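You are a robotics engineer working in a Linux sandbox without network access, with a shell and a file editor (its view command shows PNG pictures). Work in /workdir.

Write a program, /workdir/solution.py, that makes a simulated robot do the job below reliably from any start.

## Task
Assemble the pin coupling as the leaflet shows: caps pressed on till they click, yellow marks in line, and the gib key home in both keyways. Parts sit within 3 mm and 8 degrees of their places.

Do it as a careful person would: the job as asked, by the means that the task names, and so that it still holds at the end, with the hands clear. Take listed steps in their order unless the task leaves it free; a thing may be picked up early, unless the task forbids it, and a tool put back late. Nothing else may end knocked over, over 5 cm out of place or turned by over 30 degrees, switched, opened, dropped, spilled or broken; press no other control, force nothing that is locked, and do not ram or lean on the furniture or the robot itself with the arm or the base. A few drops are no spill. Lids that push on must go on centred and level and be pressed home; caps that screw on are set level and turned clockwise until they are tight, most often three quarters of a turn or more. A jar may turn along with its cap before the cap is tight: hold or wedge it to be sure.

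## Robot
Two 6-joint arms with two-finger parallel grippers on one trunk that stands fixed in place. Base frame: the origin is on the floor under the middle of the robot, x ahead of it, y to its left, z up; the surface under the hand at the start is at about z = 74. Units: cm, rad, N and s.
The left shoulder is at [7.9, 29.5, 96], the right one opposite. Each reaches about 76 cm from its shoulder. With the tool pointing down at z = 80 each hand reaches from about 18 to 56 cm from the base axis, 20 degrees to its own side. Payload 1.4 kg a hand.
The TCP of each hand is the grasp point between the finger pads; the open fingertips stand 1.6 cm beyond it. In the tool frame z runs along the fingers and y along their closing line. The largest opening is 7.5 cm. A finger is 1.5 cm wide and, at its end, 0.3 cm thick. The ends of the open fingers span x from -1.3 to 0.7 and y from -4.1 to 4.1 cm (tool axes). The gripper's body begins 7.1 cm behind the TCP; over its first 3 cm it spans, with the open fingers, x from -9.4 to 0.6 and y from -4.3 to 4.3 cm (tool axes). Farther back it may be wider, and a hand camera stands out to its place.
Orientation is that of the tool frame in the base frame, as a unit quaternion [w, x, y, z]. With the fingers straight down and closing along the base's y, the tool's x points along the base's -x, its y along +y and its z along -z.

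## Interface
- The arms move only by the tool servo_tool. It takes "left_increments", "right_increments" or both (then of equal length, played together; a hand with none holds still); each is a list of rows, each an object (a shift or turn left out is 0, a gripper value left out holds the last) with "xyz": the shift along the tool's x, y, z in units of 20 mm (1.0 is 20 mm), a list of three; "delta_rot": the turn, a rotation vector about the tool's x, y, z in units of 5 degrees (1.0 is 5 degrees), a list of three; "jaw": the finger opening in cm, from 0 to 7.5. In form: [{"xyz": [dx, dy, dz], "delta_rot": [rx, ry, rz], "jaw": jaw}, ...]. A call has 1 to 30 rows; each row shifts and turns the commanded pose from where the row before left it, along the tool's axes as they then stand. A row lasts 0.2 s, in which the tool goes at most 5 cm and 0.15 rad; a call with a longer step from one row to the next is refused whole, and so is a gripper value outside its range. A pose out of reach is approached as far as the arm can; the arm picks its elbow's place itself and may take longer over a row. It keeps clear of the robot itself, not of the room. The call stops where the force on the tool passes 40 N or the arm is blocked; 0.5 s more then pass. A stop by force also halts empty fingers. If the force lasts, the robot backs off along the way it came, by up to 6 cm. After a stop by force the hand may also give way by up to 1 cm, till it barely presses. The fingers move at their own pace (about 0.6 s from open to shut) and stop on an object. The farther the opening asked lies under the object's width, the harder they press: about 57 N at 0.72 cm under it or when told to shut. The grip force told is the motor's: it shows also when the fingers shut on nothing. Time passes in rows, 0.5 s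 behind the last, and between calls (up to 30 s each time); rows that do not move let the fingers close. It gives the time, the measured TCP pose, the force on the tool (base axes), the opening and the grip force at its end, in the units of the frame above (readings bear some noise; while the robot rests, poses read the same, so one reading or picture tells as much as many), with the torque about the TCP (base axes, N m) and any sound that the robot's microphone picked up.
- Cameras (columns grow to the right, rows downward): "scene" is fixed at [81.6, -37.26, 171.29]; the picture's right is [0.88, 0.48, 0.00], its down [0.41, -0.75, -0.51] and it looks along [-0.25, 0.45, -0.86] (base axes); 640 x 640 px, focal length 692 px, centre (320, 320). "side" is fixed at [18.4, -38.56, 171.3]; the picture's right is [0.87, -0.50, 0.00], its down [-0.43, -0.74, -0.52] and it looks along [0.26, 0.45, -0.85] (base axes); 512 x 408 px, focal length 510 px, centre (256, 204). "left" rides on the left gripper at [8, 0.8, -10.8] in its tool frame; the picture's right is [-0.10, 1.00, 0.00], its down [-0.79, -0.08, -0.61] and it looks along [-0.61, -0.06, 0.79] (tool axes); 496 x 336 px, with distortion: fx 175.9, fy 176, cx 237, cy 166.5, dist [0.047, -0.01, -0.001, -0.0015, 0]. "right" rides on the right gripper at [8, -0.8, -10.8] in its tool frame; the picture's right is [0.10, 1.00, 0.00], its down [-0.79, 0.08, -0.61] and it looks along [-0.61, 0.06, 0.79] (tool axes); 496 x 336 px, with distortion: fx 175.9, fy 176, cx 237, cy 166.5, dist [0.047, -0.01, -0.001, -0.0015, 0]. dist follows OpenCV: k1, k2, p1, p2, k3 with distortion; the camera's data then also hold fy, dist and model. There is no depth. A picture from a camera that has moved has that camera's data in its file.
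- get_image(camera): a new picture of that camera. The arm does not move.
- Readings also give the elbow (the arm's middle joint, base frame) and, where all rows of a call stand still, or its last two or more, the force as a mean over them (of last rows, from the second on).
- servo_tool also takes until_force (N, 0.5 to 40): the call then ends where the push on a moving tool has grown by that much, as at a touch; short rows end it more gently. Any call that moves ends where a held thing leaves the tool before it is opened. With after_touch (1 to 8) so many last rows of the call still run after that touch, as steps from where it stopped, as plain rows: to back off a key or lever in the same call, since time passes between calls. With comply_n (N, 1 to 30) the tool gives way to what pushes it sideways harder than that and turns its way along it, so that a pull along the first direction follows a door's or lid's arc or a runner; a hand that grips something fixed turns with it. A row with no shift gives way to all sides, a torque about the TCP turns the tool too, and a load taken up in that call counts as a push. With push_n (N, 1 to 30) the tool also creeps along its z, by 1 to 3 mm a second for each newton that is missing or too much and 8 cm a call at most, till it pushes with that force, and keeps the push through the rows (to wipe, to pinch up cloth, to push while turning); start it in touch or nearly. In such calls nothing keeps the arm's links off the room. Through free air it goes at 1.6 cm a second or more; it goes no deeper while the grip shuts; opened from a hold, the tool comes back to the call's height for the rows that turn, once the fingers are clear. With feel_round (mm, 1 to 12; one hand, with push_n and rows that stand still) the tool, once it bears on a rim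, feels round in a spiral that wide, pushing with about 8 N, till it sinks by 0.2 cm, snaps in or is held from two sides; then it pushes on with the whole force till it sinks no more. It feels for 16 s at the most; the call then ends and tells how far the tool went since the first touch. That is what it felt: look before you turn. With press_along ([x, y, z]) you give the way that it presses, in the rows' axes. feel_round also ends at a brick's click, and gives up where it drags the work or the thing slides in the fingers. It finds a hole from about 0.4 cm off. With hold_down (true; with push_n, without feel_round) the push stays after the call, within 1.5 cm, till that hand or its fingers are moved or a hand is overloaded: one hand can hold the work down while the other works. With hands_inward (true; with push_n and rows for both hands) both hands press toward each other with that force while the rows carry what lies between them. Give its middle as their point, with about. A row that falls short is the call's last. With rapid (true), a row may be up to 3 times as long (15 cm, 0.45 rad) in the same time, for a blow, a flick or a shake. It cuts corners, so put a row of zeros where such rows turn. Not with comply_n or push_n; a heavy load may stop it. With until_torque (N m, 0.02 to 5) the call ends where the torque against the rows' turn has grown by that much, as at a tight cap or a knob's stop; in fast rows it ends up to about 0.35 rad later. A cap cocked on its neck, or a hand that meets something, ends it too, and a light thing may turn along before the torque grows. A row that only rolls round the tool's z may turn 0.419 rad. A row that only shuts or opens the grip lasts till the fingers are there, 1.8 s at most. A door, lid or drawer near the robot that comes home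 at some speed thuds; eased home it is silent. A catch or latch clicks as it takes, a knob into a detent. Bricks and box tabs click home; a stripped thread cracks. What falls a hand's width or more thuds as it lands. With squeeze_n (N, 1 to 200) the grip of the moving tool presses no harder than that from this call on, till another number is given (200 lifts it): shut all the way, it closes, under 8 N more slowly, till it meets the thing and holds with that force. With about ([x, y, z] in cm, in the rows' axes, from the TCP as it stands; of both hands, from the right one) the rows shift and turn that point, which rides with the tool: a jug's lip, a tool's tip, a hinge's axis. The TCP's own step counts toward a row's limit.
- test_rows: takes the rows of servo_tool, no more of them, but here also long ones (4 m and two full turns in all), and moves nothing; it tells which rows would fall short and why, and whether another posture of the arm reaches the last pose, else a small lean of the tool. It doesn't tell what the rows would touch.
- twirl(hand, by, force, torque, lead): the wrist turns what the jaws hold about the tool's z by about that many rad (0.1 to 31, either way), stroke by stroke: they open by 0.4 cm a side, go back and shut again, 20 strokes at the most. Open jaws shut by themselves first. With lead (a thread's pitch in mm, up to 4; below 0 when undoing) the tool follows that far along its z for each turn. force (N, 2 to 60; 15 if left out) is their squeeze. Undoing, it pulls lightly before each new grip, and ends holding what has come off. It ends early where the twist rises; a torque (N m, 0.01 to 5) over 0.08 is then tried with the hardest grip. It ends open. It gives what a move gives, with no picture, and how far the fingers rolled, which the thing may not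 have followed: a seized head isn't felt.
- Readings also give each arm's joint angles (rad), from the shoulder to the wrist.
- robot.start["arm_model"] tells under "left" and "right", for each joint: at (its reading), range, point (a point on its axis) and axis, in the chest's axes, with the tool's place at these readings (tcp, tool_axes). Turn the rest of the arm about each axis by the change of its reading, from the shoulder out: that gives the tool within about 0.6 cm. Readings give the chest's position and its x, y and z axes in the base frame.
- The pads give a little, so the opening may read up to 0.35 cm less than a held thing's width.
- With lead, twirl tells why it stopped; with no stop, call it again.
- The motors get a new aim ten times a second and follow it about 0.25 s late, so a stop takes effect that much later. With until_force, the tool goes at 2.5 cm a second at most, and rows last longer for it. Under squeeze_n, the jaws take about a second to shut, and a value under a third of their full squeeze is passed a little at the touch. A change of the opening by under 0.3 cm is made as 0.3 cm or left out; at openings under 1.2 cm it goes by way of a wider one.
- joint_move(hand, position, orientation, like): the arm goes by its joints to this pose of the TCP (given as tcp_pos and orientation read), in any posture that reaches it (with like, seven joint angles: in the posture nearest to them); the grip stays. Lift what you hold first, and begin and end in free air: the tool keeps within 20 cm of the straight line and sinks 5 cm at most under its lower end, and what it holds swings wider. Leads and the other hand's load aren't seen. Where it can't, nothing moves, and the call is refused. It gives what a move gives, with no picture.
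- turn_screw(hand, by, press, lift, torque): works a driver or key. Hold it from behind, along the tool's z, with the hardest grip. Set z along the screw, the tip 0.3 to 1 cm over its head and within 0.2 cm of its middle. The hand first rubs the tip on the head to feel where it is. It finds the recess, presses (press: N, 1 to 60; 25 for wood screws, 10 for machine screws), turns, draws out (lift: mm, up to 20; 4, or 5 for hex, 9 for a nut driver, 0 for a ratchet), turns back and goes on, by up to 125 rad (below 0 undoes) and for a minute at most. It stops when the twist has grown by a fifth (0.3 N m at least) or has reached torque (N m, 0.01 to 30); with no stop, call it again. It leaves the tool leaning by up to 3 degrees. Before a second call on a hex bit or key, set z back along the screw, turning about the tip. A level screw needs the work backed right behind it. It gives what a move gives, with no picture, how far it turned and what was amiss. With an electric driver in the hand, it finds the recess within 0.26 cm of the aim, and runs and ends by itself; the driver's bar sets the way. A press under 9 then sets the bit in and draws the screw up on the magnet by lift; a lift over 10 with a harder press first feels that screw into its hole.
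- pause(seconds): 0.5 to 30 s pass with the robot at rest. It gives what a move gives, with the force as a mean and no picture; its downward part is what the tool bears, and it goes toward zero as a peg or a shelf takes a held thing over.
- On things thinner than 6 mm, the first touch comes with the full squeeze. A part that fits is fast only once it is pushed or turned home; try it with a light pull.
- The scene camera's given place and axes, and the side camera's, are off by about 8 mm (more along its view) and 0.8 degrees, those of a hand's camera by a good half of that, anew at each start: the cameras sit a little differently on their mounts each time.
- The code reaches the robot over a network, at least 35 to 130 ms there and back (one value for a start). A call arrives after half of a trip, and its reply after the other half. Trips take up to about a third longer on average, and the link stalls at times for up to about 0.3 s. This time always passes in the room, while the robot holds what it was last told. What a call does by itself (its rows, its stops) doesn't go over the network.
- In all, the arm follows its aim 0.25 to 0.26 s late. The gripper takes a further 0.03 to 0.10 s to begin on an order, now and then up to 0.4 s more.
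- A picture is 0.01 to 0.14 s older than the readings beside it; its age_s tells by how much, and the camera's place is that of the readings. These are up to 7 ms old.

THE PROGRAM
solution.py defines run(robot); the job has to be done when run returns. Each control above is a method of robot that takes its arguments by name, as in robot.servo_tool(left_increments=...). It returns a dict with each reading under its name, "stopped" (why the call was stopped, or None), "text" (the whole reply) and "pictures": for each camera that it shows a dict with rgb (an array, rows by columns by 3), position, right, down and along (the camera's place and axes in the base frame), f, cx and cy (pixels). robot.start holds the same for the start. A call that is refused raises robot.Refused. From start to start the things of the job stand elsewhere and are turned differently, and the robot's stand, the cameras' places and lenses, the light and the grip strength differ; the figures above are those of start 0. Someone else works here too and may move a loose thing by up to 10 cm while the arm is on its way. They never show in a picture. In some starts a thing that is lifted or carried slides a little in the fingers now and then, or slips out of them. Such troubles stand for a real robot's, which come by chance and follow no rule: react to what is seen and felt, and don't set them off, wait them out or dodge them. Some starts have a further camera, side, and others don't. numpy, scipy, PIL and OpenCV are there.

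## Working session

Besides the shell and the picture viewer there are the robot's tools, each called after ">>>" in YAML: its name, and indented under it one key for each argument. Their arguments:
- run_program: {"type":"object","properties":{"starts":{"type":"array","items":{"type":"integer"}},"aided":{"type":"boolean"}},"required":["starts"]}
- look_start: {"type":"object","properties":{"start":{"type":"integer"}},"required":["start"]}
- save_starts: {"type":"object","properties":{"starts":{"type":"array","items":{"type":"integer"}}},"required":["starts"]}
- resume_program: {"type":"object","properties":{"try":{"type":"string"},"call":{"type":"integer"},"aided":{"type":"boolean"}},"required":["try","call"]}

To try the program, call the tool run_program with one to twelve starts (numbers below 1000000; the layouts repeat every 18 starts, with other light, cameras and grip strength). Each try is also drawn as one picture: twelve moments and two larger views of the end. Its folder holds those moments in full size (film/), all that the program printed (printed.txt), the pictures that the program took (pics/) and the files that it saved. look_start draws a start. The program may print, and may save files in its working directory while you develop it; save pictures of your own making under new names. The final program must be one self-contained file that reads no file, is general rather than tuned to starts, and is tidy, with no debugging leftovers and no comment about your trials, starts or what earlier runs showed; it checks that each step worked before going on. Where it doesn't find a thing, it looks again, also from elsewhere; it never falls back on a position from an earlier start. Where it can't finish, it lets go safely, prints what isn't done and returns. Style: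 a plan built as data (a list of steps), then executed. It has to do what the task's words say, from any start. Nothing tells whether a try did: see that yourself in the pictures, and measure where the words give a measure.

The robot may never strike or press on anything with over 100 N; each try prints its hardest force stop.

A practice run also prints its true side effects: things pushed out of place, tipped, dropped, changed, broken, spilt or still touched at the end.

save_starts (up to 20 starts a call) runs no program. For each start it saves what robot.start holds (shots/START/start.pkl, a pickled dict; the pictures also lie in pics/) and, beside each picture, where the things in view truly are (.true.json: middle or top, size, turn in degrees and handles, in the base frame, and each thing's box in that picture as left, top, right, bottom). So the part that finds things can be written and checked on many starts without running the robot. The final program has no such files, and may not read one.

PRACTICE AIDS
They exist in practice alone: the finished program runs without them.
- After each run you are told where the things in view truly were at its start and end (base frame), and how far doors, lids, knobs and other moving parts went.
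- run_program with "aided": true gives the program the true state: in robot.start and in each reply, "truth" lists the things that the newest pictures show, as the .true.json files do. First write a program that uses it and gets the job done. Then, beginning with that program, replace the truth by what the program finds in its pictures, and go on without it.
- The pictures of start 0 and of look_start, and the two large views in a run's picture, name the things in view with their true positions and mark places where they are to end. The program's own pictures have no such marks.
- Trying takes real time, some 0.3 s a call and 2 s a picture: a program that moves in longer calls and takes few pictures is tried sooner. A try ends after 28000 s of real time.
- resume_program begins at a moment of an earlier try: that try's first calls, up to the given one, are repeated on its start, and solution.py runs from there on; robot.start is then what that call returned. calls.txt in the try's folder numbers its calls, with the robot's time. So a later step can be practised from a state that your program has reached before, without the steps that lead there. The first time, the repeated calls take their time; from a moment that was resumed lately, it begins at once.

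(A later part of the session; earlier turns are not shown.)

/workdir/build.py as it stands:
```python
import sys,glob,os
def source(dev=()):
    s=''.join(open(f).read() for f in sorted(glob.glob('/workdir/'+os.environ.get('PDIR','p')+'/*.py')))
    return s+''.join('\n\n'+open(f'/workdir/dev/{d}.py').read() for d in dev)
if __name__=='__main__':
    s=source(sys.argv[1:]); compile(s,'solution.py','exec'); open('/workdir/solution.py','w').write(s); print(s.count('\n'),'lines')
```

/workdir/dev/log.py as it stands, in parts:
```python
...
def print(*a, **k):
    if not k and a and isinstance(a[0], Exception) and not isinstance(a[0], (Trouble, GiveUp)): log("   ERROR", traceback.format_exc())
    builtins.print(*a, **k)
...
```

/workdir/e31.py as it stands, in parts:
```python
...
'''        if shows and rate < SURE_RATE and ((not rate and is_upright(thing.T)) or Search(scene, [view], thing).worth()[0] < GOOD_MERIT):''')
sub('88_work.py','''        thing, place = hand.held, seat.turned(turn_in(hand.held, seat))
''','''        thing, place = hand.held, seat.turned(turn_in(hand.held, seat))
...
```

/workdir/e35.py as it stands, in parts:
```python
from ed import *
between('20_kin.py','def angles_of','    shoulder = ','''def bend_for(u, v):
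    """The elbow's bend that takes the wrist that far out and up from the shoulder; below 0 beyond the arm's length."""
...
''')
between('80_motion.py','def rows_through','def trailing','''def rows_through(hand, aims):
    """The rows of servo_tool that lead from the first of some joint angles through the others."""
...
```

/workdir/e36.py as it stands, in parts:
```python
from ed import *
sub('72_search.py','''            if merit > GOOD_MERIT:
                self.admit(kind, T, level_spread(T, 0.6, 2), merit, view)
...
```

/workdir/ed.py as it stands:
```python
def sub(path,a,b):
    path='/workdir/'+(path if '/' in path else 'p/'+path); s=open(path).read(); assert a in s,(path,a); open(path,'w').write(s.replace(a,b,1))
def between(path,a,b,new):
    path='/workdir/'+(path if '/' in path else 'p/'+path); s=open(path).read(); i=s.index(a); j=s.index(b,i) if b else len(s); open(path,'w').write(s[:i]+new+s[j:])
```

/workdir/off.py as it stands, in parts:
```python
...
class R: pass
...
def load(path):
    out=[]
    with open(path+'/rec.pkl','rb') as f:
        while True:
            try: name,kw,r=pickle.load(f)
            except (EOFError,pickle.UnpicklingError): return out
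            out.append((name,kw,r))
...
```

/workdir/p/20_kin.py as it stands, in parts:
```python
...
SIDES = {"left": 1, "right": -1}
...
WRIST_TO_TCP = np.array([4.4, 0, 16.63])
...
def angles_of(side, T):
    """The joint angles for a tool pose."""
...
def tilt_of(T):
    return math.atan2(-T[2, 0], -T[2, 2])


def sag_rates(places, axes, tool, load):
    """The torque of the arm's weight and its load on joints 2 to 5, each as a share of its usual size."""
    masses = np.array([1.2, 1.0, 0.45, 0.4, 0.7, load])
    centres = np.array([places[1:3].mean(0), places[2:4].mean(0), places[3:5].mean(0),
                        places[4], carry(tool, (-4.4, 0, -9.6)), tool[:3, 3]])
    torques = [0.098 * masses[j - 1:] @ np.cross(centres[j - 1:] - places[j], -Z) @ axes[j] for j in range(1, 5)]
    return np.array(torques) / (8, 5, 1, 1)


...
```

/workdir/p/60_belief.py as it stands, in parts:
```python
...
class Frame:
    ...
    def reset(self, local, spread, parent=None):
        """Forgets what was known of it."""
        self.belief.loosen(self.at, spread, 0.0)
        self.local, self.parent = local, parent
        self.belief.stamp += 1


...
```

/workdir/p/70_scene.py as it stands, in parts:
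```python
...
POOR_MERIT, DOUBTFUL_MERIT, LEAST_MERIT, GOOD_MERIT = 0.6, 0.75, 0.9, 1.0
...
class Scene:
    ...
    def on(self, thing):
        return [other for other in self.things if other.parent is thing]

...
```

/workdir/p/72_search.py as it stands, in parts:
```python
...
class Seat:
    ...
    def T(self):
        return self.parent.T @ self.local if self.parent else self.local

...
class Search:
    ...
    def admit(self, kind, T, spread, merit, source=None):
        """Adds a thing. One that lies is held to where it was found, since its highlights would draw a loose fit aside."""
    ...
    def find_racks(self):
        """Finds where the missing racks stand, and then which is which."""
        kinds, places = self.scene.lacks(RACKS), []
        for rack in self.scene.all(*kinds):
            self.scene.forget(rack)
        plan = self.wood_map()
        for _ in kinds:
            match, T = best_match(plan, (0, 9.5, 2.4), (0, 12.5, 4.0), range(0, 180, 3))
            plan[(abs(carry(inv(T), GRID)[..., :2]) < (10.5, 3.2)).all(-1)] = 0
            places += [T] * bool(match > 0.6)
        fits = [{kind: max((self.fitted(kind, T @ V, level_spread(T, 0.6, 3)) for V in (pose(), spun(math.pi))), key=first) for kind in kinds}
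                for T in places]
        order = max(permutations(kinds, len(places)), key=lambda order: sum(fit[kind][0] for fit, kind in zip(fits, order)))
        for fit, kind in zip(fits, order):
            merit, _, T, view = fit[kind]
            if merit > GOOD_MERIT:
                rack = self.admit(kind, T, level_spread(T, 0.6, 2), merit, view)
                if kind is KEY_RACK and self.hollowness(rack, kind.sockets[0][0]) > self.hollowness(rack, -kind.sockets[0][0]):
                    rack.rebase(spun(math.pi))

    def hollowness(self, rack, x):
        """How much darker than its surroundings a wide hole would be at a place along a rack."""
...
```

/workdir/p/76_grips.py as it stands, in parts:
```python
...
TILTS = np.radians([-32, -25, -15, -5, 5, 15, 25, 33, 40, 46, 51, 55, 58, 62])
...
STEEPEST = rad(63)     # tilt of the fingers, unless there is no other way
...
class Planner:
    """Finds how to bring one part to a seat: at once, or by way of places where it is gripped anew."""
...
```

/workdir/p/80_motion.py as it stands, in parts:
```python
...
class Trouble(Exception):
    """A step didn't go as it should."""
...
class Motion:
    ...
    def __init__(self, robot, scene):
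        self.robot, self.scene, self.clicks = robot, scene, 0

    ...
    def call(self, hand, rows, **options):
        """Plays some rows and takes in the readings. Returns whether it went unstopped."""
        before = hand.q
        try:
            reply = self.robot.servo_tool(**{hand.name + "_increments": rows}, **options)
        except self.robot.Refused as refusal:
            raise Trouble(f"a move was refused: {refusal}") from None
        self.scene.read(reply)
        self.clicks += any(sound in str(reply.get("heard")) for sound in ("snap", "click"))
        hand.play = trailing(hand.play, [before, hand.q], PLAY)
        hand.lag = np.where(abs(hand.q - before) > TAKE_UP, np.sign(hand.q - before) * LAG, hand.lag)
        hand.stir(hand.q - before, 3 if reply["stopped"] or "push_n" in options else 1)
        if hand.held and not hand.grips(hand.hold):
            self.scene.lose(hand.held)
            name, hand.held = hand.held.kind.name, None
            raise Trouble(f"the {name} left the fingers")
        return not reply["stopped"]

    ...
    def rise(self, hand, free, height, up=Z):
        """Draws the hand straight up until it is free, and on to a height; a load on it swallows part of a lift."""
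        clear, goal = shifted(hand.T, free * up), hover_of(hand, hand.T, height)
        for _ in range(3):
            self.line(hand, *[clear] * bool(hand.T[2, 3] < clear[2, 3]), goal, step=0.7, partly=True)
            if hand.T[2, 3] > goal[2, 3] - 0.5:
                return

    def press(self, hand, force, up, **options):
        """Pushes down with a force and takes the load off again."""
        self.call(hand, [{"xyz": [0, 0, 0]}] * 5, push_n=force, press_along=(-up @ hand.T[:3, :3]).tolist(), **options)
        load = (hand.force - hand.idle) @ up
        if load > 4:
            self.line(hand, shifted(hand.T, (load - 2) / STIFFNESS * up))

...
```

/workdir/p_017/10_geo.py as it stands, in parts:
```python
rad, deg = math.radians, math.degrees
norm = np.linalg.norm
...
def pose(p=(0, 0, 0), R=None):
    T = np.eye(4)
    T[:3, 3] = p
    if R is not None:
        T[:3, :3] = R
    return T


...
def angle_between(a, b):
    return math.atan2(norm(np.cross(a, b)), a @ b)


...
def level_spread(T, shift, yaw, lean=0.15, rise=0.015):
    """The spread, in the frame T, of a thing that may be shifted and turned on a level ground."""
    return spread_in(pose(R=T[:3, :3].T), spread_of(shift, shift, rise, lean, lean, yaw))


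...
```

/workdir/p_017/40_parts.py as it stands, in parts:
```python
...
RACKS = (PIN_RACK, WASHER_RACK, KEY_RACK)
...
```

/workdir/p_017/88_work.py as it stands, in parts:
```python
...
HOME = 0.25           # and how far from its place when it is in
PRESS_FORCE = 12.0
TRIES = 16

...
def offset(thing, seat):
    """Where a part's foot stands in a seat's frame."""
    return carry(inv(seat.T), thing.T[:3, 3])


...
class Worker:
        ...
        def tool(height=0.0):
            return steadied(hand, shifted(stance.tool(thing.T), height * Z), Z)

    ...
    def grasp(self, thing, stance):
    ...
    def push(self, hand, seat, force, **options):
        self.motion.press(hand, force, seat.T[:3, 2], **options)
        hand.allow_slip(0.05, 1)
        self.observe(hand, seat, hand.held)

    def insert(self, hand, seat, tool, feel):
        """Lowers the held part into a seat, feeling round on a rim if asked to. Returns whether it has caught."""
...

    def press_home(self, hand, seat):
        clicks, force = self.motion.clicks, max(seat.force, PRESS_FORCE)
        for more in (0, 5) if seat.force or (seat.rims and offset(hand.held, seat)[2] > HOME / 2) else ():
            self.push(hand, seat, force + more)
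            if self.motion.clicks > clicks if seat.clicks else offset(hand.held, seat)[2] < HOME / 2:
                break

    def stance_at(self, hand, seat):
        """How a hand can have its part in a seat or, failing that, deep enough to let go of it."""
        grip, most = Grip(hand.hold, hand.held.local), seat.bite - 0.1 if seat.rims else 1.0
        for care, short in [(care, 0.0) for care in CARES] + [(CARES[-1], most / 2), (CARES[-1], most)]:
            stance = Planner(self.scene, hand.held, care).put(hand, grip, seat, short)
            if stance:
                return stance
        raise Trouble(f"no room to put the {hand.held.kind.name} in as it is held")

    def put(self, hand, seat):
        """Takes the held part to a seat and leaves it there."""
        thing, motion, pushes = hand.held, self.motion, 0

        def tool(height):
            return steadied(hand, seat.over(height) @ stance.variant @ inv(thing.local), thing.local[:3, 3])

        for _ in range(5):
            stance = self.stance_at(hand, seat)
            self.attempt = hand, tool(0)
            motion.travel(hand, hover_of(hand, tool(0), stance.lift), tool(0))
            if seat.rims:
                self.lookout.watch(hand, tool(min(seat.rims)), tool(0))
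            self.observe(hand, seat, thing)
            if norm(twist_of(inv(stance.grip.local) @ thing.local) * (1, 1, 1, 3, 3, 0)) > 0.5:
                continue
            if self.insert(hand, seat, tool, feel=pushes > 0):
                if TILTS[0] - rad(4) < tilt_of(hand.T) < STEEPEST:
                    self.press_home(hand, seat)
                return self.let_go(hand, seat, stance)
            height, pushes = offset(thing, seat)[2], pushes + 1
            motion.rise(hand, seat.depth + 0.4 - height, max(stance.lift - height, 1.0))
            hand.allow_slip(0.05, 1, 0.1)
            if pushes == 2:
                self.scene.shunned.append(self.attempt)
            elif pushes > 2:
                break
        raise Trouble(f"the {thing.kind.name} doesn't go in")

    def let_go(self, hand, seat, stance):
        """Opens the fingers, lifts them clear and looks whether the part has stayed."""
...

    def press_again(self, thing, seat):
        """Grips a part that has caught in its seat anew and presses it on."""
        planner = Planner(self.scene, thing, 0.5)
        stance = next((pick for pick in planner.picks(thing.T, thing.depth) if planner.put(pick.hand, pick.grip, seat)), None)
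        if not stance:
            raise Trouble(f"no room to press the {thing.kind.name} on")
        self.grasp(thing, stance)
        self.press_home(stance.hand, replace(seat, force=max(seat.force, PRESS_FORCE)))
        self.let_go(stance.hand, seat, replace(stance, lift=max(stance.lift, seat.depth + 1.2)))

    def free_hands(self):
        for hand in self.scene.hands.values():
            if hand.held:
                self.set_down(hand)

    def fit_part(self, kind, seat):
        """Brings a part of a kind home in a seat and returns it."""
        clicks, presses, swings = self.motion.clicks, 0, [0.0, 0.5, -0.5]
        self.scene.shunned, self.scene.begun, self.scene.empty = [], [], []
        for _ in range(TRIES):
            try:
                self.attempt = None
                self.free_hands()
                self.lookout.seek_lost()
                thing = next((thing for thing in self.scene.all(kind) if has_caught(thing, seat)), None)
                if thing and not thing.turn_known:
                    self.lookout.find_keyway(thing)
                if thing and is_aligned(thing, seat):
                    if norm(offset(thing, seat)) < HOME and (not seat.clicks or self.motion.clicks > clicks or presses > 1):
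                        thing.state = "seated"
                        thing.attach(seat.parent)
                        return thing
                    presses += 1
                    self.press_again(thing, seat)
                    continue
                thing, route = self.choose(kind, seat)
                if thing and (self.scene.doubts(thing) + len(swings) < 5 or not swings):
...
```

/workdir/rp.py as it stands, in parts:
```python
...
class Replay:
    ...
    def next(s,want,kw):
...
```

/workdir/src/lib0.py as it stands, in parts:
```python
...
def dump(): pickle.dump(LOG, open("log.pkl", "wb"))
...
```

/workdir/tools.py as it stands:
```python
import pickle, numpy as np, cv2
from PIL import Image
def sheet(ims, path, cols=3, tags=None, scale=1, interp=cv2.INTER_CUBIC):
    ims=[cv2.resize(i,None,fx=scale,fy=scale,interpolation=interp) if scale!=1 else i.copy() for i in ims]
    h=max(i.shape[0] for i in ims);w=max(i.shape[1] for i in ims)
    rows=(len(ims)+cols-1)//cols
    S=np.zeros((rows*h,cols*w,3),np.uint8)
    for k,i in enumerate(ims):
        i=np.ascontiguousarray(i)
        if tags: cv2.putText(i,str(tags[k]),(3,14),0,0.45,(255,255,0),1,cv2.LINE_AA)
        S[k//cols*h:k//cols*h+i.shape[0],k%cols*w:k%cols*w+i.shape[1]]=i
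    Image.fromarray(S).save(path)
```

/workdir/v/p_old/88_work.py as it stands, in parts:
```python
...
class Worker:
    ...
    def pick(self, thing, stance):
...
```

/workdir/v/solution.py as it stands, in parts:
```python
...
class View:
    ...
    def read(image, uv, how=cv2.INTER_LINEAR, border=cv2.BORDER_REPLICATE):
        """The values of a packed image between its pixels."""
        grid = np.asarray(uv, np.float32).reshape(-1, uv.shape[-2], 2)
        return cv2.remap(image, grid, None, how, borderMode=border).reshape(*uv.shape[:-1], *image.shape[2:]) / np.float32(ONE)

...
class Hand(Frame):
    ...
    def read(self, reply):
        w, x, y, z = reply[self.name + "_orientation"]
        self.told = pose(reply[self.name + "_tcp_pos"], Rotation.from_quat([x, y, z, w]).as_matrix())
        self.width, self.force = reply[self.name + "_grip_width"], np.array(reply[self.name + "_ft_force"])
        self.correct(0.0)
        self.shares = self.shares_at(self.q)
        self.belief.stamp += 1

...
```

```bash
cd /workdir; cat > t118.py <<'E'
"presses on caps: side force against posture, and clicks"
from off import *
import glob
rows=[]
for run in sorted(glob.glob('runs/01[4-7]_*')):
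    try: R=load(run)
    except Exception as e: continue
    for i,(n,a,r) in enumerate(R):
        if n=='servo_tool' and isinstance(r,dict) and a.get('push_n',0)>=20 and 'feel_round' not in a:
            name='left' if 'left_increments' in a else 'right'; side=SIDES[name]
            prev=[x for _,_,x in R[max(i-6,0):i] if isinstance(x,dict) and name+'_tcp_pos' in x]
            if not prev: continue
            w,x,y,z=r[name+'_orientation']; T=pose(r[name+'_tcp_pos'],Rotation.from_quat([x,y,z,w]).as_matrix())
            rows.append(dict(run=run[5:],i=i,side=side,T=T,F=np.array(r[name+'_ft_force']),F0=np.array(prev[-1][name+'_ft_force']),p0=np.array(prev[-1][name+'_tcp_pos']),tq=np.array(r[name+'_ft_torque']),n=a['push_n'],along=T[:3,:3]@a['press_along'],snap='snap' in str(r.get('heard')),w=r[name+'_grip_width']))
pickle.dump(rows,open('v/press.pkl','wb'))
for d in rows:
    if d['n']>=25 and 1.3<d['w']<1.8:
        q=angles_of(d['side'],d['T']); out=np.array([np.cos(q[0]),np.sin(q[0]),0]); tan=np.cross(Z,out); B=np.array([out,tan,Z])
        print(d['run'][4:]+':%d'%d['i'],'%d'%d['n'],'SNAP' if d['snap'] else '....','F',(B@d['F']).round().astype(int),'went',(B@(d['T'][:3,3]-d['p0'])*10).round().astype(int),'tilt %.0f q3 %.2f q5 %.1f'%(deg(tilt_of(d['T'])),q[2],q[4]))
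E
timeout 550 python3 -W ignore t118.py > v/press.txt; wc -l v/press.txt; grep -v SNAP v/press.txt | head -60; echo; grep SNAP v/press.txt | awk 'NR%2==0' | head -50
```

```text
189 v/press.txt
start76:706 25 .... F [-11  -8  25] went [ 1  2 -6] tilt 44 q3 1.88 q5 0.6
start76:710 30 .... F [-11  -6  25] went [  3   3 -10] tilt 45 q3 1.87 q5 0.6
start79:576 25 .... F [-9  1 25] went [ 3  0 -6] tilt 35 q3 1.61 q5 -0.1
start83:668 25 .... F [-7  0 24] went [ 4  0 -5] tilt 24 q3 1.64 q5 -0.0
start83:672 30 .... F [-8  0 27] went [ -1  -1 -10] tilt 24 q3 1.65 q5 -0.0
start88:482 25 .... F [-7 -1 25] went [ 3  0 -4] tilt 26 q3 1.51 q5 0.0
start88:486 30 .... F [-9 -1 27] went [-1  0 -9] tilt 26 q3 1.52 q5 0.0
start88:529 25 .... F [-9  0 24] went [ 3  0 -6] tilt 28 q3 1.28 q5 -0.0
start100:789 25 .... F [-13   0  18] went [ 8  1 -9] tilt 56 q3 1.85 q5 -0.0
start100:793 30 .... F [-9  0 17] went [  9   0 -10] tilt 58 q3 1.85 q5 -0.0
start100:816 25 .... F [-12   0  26] went [ 5  0 -6] tilt 38 q3 1.43 q5 -0.0
start100:820 30 .... F [-11  -1  28] went [ 2  0 -8] tilt 38 q3 1.43 q5 -0.0
start100:837 25 .... F [-11   0  25] went [ 4  0 -5] tilt 37 q3 1.43 q5 -0.0
start100:841 30 .... F [-13  -1  27] went [ 2  0 -8] tilt 37 q3 1.42 q5 -0.0
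start103:601 25 .... F [-7  1 22] went [ 2 -1 -9] tilt 30 q3 1.23 q5 0.0
start105:617 25 .... F [-4 -3 22] went [ 0  5 -4] tilt -43 q3 0.78 q5 0.7
start105:621 30 .... F [-1 -6 25] went [-1  3 -5] tilt -44 q3 0.76 q5 0.8
start105:713 25 .... F [-8  8 18] went [ 1 -3 -7] tilt -50 q3 1.37 q5 -0.8
start105:717 30 .... F [-11  11  22] went [ 0 -1 -5] tilt -52 q3 1.34 q5 -0.9
start91:441 25 .... F [-4  7 16] went [ 1 -3 -5] tilt -45 q3 1.19 q5 -0.8
start91:445 30 .... F [-8 14 23] went [ 0 -2 -4] tilt -48 q3 1.19 q5 -0.8
start92:805 25 .... F [-9 -1 25] went [ 4  0 -5] tilt 34 q3 1.15 q5 0.0
start92:809 30 .... F [-8  1 21] went [ 4  0 -9] tilt 35 q3 1.16 q5 0.0
start93:827 25 .... F [-2 -1 23] went [ 0  3 -4] tilt 23 q3 1.00 q5 0.4
start93:831 30 .... F [-2 -2 26] went [-1  0 -6] tilt 23 q3 1.00 q5 0.4
start95:513 25 .... F [-17  14  23] went [ 3 -5 -6] tilt 70 q3 2.28 q5 -0.8
start95:517 30 .... F [-7  9  8] went [ 1 -4 -2] tilt 72 q3 2.27 q5 -0.9
start95:614 25 .... F [ -2 -13  20] went [-1  3 -5] tilt -43 q3 1.65 q5 0.8
start95:618 30 .... F [ -4 -17  25] went [-1  1 -5] tilt -45 q3 1.64 q5 0.8
start99:528 25 .... F [-19   7  16] went [ 5 -3 -5] tilt 81 q3 1.80 q5 -0.6
start99:532 30 .... F [-9  4  6] went [ 0 -2  1] tilt 84 q3 1.80 q5 -0.6
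start108:569 25 .... F [-8  0 25] went [ 3  0 -5] tilt 28 q3 1.41 q5 0.1
start111:600 25 .... F [-3  0 20] went [ 3  0 -9] tilt 26 q3 1.27 q5 0.1
start120:522 25 .... F [-5  1 25] went [ 2 -1 -5] tilt 26 q3 1.19 q5 -0.0
start120:526 30 .... F [-7  0 27] went [ 0  0 -7] tilt 27 q3 1.20 q5 -0.0
start125:588 25 .... F [-6  0 23] went [ 4  1 -6] tilt 25 q3 1.40 q5 0.0
start127:609 25 .... F [-7  0 24] went [ 3  0 -6] tilt 27 q3 1.25 q5 -0.0
start127:613 30 .... F [-8  0 27] went [ 4  0 -7] tilt 28 q3 1.26 q5 -0.0
start128:508 25 .... F [-10   0  26] went [ 3  0 -6] tilt 33 q3 1.71 q5 0.1
start130:632 25 .... F [-5  0 22] went [ 5 -1 -9] tilt 27 q3 1.41 q5 -0.0
start130:636 30 .... F [-9  1 27] went [ 4  0 -7] tilt 28 q3 1.42 q5 -0.0
start130:653 25 .... F [-7  1 24] went [ 4  0 -6] tilt 28 q3 1.44 q5 -0.0
start130:657 30 .... F [2 0 4] went [ 11   0 -18] tilt 30 q3 1.46 q5 -0.1
start131:520 25 .... F [-9  0 26] went [ 3  0 -4] tilt 30 q3 1.88 q5 0.0
start131:524 30 .... F [-8  1 28] went [ -1   0 -11] tilt 29 q3 1.88 q5 0.0
start131:563 25 .... F [-2  0 24] went [-2  0 -5] tilt 15 q3 1.61 q5 0.0
start131:567 30 .... F [-4 -1 27] went [-1  0 -6] tilt 15 q3 1.61 q5 0.0
start132:679 25 .... F [-7  1 22] went [ 1  0 -4] tilt 26 q3 1.07 q5 0.0
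start132:683 30 .... F [-9  0 27] went [ 0  0 -6] tilt 27 q3 1.08 q5 0.0
start133:421 25 .... F [-6  0 23] went [ 0 -1 -8] tilt 28 q3 1.39 q5 -0.2
start134:648 25 .... F [-8  0 26] went [ 3  0 -3] tilt 28 q3 2.26 q5 -0.0
start134:652 30 .... F [-10  -1  30] went [ -1   1 -16] tilt 28 q3 2.27 q5 -0.0
start135:509 25 .... F [-7 -1 22] went [ 0 -1 -7] tilt 27 q3 1.21 q5 -0.1
start135:671 25 .... F [-5  0 18] went [ 5 -2 -8] tilt 27 q3 1.19 q5 -0.1
start135:675 30 .... F [-7  0 24] went [ 5  0 -7] tilt 28 q3 1.20 q5 -0.1
start135:695 25 .... F [-6  2 24] went [ 2  0 -5] tilt 24 q3 1.32 q5 -0.0
start135:699 30 .... F [-8  1 27] went [ 1 -1 -5] tilt 24 q3 1.33 q5 -0.0

start73:573 25 SNAP F [-20  -1  24] went [ 5  0 -8] tilt 49 q3 1.67 q5 0.0
start74:512 25 SNAP F [-6  1 22] went [ 4  1 -8] tilt 31 q3 1.51 q5 0.0
start74:580 25 SNAP F [-5 -1 22] went [ 0  1 -6] tilt 17 q3 1.41 q5 0.0
start76:570 25 SNAP F [-14  -1  27] went [ 3  0 -7] tilt 42 q3 1.69 q5 0.1
start76:649 25 SNAP F [-2  0 22] went [ 0  0 -5] tilt 15 q3 1.25 q5 0.0
start77:458 25 SNAP F [-2 -1 24] went [ 0  0 -5] tilt 16 q3 1.39 q5 -0.0
start77:533 25 SNAP F [-4 -1 23] went [ 0  0 -5] tilt 17 q3 1.65 q5 0.0
start78:521 25 SNAP F [-10   0  20] went [ 4 -1 -8] tilt 36 q3 0.96 q5 -0.0
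start78:631 25 SNAP F [-11   0  24] went [ 3  0 -8] tilt 38 q3 1.28 q5 -0.0
start79:532 25 SNAP F [-14   0  25] went [ 4  1 -8] tilt 48 q3 1.81 q5 0.1
start79:608 25 SNAP F [-8  1 25] went [ 3 -1 -6] tilt 30 q3 1.63 q5 0.0
start81:605 25 SNAP F [-17   0  21] went [ 5 -1 -9] tilt 51 q3 1.59 q5 -0.1
start81:682 25 SNAP F [-7  0 22] went [ 1  0 -5] tilt 25 q3 1.12 q5 -0.0
start83:615 25 SNAP F [-7  0 24] went [ 3 -1 -5] tilt 23 q3 1.49 q5 0.0
start84:528 25 SNAP F [-12   0  22] went [ 4  1 -8] tilt 37 q3 1.25 q5 -0.0
start85:586 25 SNAP F [-8  0 22] went [ 3  0 -7] tilt 35 q3 1.30 q5 0.0
start85:648 25 SNAP F [-7  0 22] went [ 1  0 -9] tilt 25 q3 1.21 q5 -0.0
start88:533 30 SNAP F [-9  1 27] went [ 1  0 -8] tilt 28 q3 1.29 q5 -0.1
start88:591 25 SNAP F [-6  0 22] went [-1  1 -5] tilt 15 q3 1.14 q5 0.0
start89:601 25 SNAP F [-7 -2 24] went [ 0  0 -5] tilt 26 q3 1.28 q5 0.1
start89:677 25 SNAP F [-13  -1  26] went [ 5  0 -8] tilt 41 q3 1.91 q5 0.1
start103:495 25 SNAP F [-10   0  23] went [ 3  0 -7] tilt 36 q3 1.34 q5 0.0
start105:642 25 SNAP F [-9  1 25] went [ 4  0 -7] tilt 38 q3 1.26 q5 -0.0
start90:592 25 SNAP F [-7 -1 24] went [ 2  1 -6] tilt 25 q3 1.34 q5 0.1
start91:463 25 SNAP F [-9  0 23] went [ 5  0 -7] tilt 33 q3 1.42 q5 -0.1
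start92:441 25 SNAP F [-7  0 24] went [ 3  1 -6] tilt 31 q3 1.52 q5 -0.0
start93:640 25 SNAP F [-2  1 23] went [ 0  0 -5] tilt 25 q3 1.05 q5 -0.4
start94:597 25 SNAP F [-4 -2 22] went [ 0  1 -6] tilt 28 q3 1.14 q5 0.4
start95:535 25 SNAP F [-9  1 27] went [ 3  0 -6] tilt 30 q3 1.76 q5 0.0
start96:644 25 SNAP F [-12   0  21] went [ 4 -1 -9] tilt 44 q3 1.12 q5 0.0
start98:558 25 SNAP F [-2 -1 23] went [-1  0 -5] tilt 16 q3 1.64 q5 0.2
start99:551 25 SNAP F [-9  0 24] went [ 4  0 -6] tilt 32 q3 1.42 q5 0.1
start108:573 30 SNAP F [-10   0  28] went [ 1  1 -8] tilt 27 q3 1.42 q5 0.1
start109:500 25 SNAP F [-15  -1  22] went [ 4  0 -8] tilt 40 q3 1.60 q5 -0.1
start110:502 25 SNAP F [-6 -1 24] went [ 3  0 -9] tilt 28 q3 1.45 q5 0.0
start111:604 30 SNAP F [-8  0 28] went [ 0  1 -8] tilt 27 q3 1.29 q5 0.1
start112:501 25 SNAP F [-7  0 26] went [ 2 -1 -6] tilt 27 q3 1.31 q5 0.0
start113:566 25 SNAP F [-9  0 26] went [ 3  0 -9] tilt 29 q3 1.73 q5 -0.0
start114:640 25 SNAP F [-6  0 20] went [ 2 -1 -7] tilt 33 q3 0.82 q5 -0.1
start115:513 25 SNAP F [-16   1  26] went [ 3 -2 -7] tilt 47 q3 1.78 q5 -0.2
start116:586 25 SNAP F [-9  1 27] went [ 3  1 -8] tilt 29 q3 2.00 q5 -0.0
start118:529 25 SNAP F [-4  1 21] went [ 0  0 -6] tilt 23 q3 0.86 q5 -0.0
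start120:630 25 SNAP F [-5 -1 21] went [ 3  0 -8] tilt 29 q3 1.11 q5 -0.0
start123:560 25 SNAP F [-8 -2 24] went [ 4  1 -6] tilt 32 q3 1.25 q5 0.0
start124:554 25 SNAP F [-6 -1 21] went [ 3  0 -6] tilt 28 q3 1.27 q5 -0.1
start124:634 25 SNAP F [-9  0 26] went [ 2  0 -6] tilt 28 q3 1.53 q5 0.0
start125:554 25 SNAP F [-11   1  26] went [ 3 -1 -7] tilt 36 q3 1.56 q5 -0.1
start125:620 25 SNAP F [-1  1 23] went [ 0  0 -5] tilt 13 q3 1.19 q5 0.1
start126:512 25 SNAP F [-3  1 20] went [  3   0 -11] tilt 22 q3 1.06 q5 -0.0
start126:602 25 SNAP F [-7  0 23] went [ 2  1 -7] tilt 31 q3 1.08 q5 0.1
```

```bash
cd /workdir; cat > e37.py <<'E'
from ed import *
# washers and pins found in racks are tied to them
sub('72_search.py','''                if merit > GOOD_MERIT:
                    thing = self.admit(kind, T, level_spread(T, *spread), merit, view)
                    thing.depth, thing.checked = place.depth, True
''','''                if merit > GOOD_MERIT:
                    thing = self.admit(kind, T, level_spread(T, *spread), merit, view)
                    thing.depth, thing.checked = place.depth, True
                    if place.parent.kind in RACKS and not kind.keyed:
                        thing.reset(place.local, level_spread(place.T, 0.06, *spread[1:]), place.parent)
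''')
sub('80_motion.py','self.robot, self.scene, self.clicks = robot, scene, 0','self.robot, self.scene, self.clicked = robot, scene, False')
sub('80_motion.py','self.clicks += any(','self.clicked |= any(')
between('88_work.py','    def press_home','    def stance_at','''    def press_home(self, hand, seat):
        """Presses the held part on if it needs that. Returns whether it hasn't slid off instead."""
        for more in (0, 5) if seat.force or (seat.rims and offset(hand.held, seat)[2] > HOME / 2) else ():
            self.push(hand, seat, max(seat.force, PRESS_FORCE) + more)
            if self.motion.clicked if seat.clicks else offset(hand.held, seat)[2] < HOME / 2:
                break
            if seat.clicks and norm(offset(hand.held, seat)[:2]) > SLID_OFF:
                return False
        return True

''')
sub('88_work.py','''            if self.insert(hand, seat, tool, feel=pushes > 0):
                if TILTS[0] - rad(4) < tilt_of(hand.T) < STEEPEST:
                    self.press_home(hand, seat)
                return self.let_go(hand, seat, stance)
''','''            if self.insert(hand, seat, tool, feel=pushes > 0):
                if not TILTS[0] - rad(4) < tilt_of(hand.T) < STEEPEST or self.press_home(hand, seat):
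                    return self.let_go(hand, seat, stance)
''')
sub('88_work.py','PRESS_FORCE = 12.0\n','SLID_OFF = 0.22       # and from where a cap that hasn\'t clicked has slid off its pin\nPRESS_FORCE = 12.0\n')
between('88_work.py','    def press_again','    def free_hands','''    def press_again(self, thing, seat):
        """Grips a part that has caught in its seat anew, with the soft wrist right over it, and presses it on."""
        planner = Planner(self.scene, thing, 0.5)
        picks = sorted(planner.picks(thing.T, thing.depth), key=lambda pick: pick.cost + 5 * overhang(pick.tool(thing.T)))
        stance = next((pick for pick in picks if planner.put(pick.hand, pick.grip, seat)), None)
        if not stance:
            raise Trouble(f"no room to press the {thing.kind.name} on")
        self.grasp(thing, stance)
        self.scene.shunned.append(self.attempt)
        if self.press_home(stance.hand, replace(seat, force=max(seat.force, PRESS_FORCE))):
            return self.let_go(stance.hand, seat, replace(stance, lift=max(stance.lift, seat.depth + 1.2)))
        self.motion.rise(stance.hand, seat.depth + 0.4, seat.depth + 2)
        self.put(stance.hand, seat)

''')
sub('20_kin.py','def sag_rates','''def overhang(T):
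    """The angle between the plumb line and the line from the wrist's fourth joint to the tool."""
    return angle_between(T[:3, :3] @ (WRIST_TO_TCP + 7.4 * Z), -Z)


def sag_rates''')
sub('88_work.py','''        clicks, presses, swings = self.motion.clicks, 0, [0.0, 0.5, -0.5]
''','''        self.motion.clicked, presses, swings = False, 0, [0.0, 0.5, -0.5]
''')
sub('88_work.py','(not seat.clicks or self.motion.clicks > clicks or presses > 1)','(not seat.clicks or self.motion.clicked or presses > 3)')
E
python3 e37.py; grep -n "clicks" p/*.py dev/*.py | cut -c1-170; grep -n "def angle_between" -A3 p/10_geo.py;  grep -n "def level_spread" -A6 p/10_geo.py
```

```text
p/72_search.py:54:    clicks: bool = False
p/88_work.py:134:            if self.motion.clicked if seat.clicks else offset(hand.held, seat)[2] < HOME / 2:
p/88_work.py:136:            if seat.clicks and norm(offset(hand.held, seat)[:2]) > SLID_OFF:
p/88_work.py:299:                    if norm(offset(thing, seat)) < HOME and (not seat.clicks or self.motion.clicked or presses > 3):
p/90_plan.py:14:    clicks: bool = False
p/90_plan.py:23:    *[Step(f"cap {i}", CAP, f"pin {i}", (0, 0, 3.9), (0.6,), 0.45, 25, clicks=True) for i, _ in PINS],
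p/90_plan.py:40:    seat = Seat(done[step.on], pose(step.at), step.rims, step.bite, step.force, step.clicks)
73:def angle_between(a, b):
74-    return math.atan2(norm(np.cross(a, b)), a @ b)
75-
76-
91:def level_spread(T, shift, yaw, lean=0.15, rise=0.015):
92-    """The spread, in the frame T, of a thing that may be shifted and turned on a level ground."""
93-    return spread_in(pose(R=T[:3, :3].T), spread_of(shift, shift, rise, lean, lean, yaw))
94-
95-
96-@lru_cache(maxsize=300)
97-def disc(radius, step):
```

```bash
cd /workdir; timeout 500 python3 -W ignore t10.py 3 2>&1 | tail -8 | cut -c1-200; python3 build.py rec log snap; python3 -c "import ast;ast.parse(open('solution.py').read())"; rm -rf p_019; cp -r p p_019; cp solution.py v/solution_019.py
```

```text
3 cpu 20 sim 488 calls 284 pics 301 apart 5.2 []
2964 lines
```

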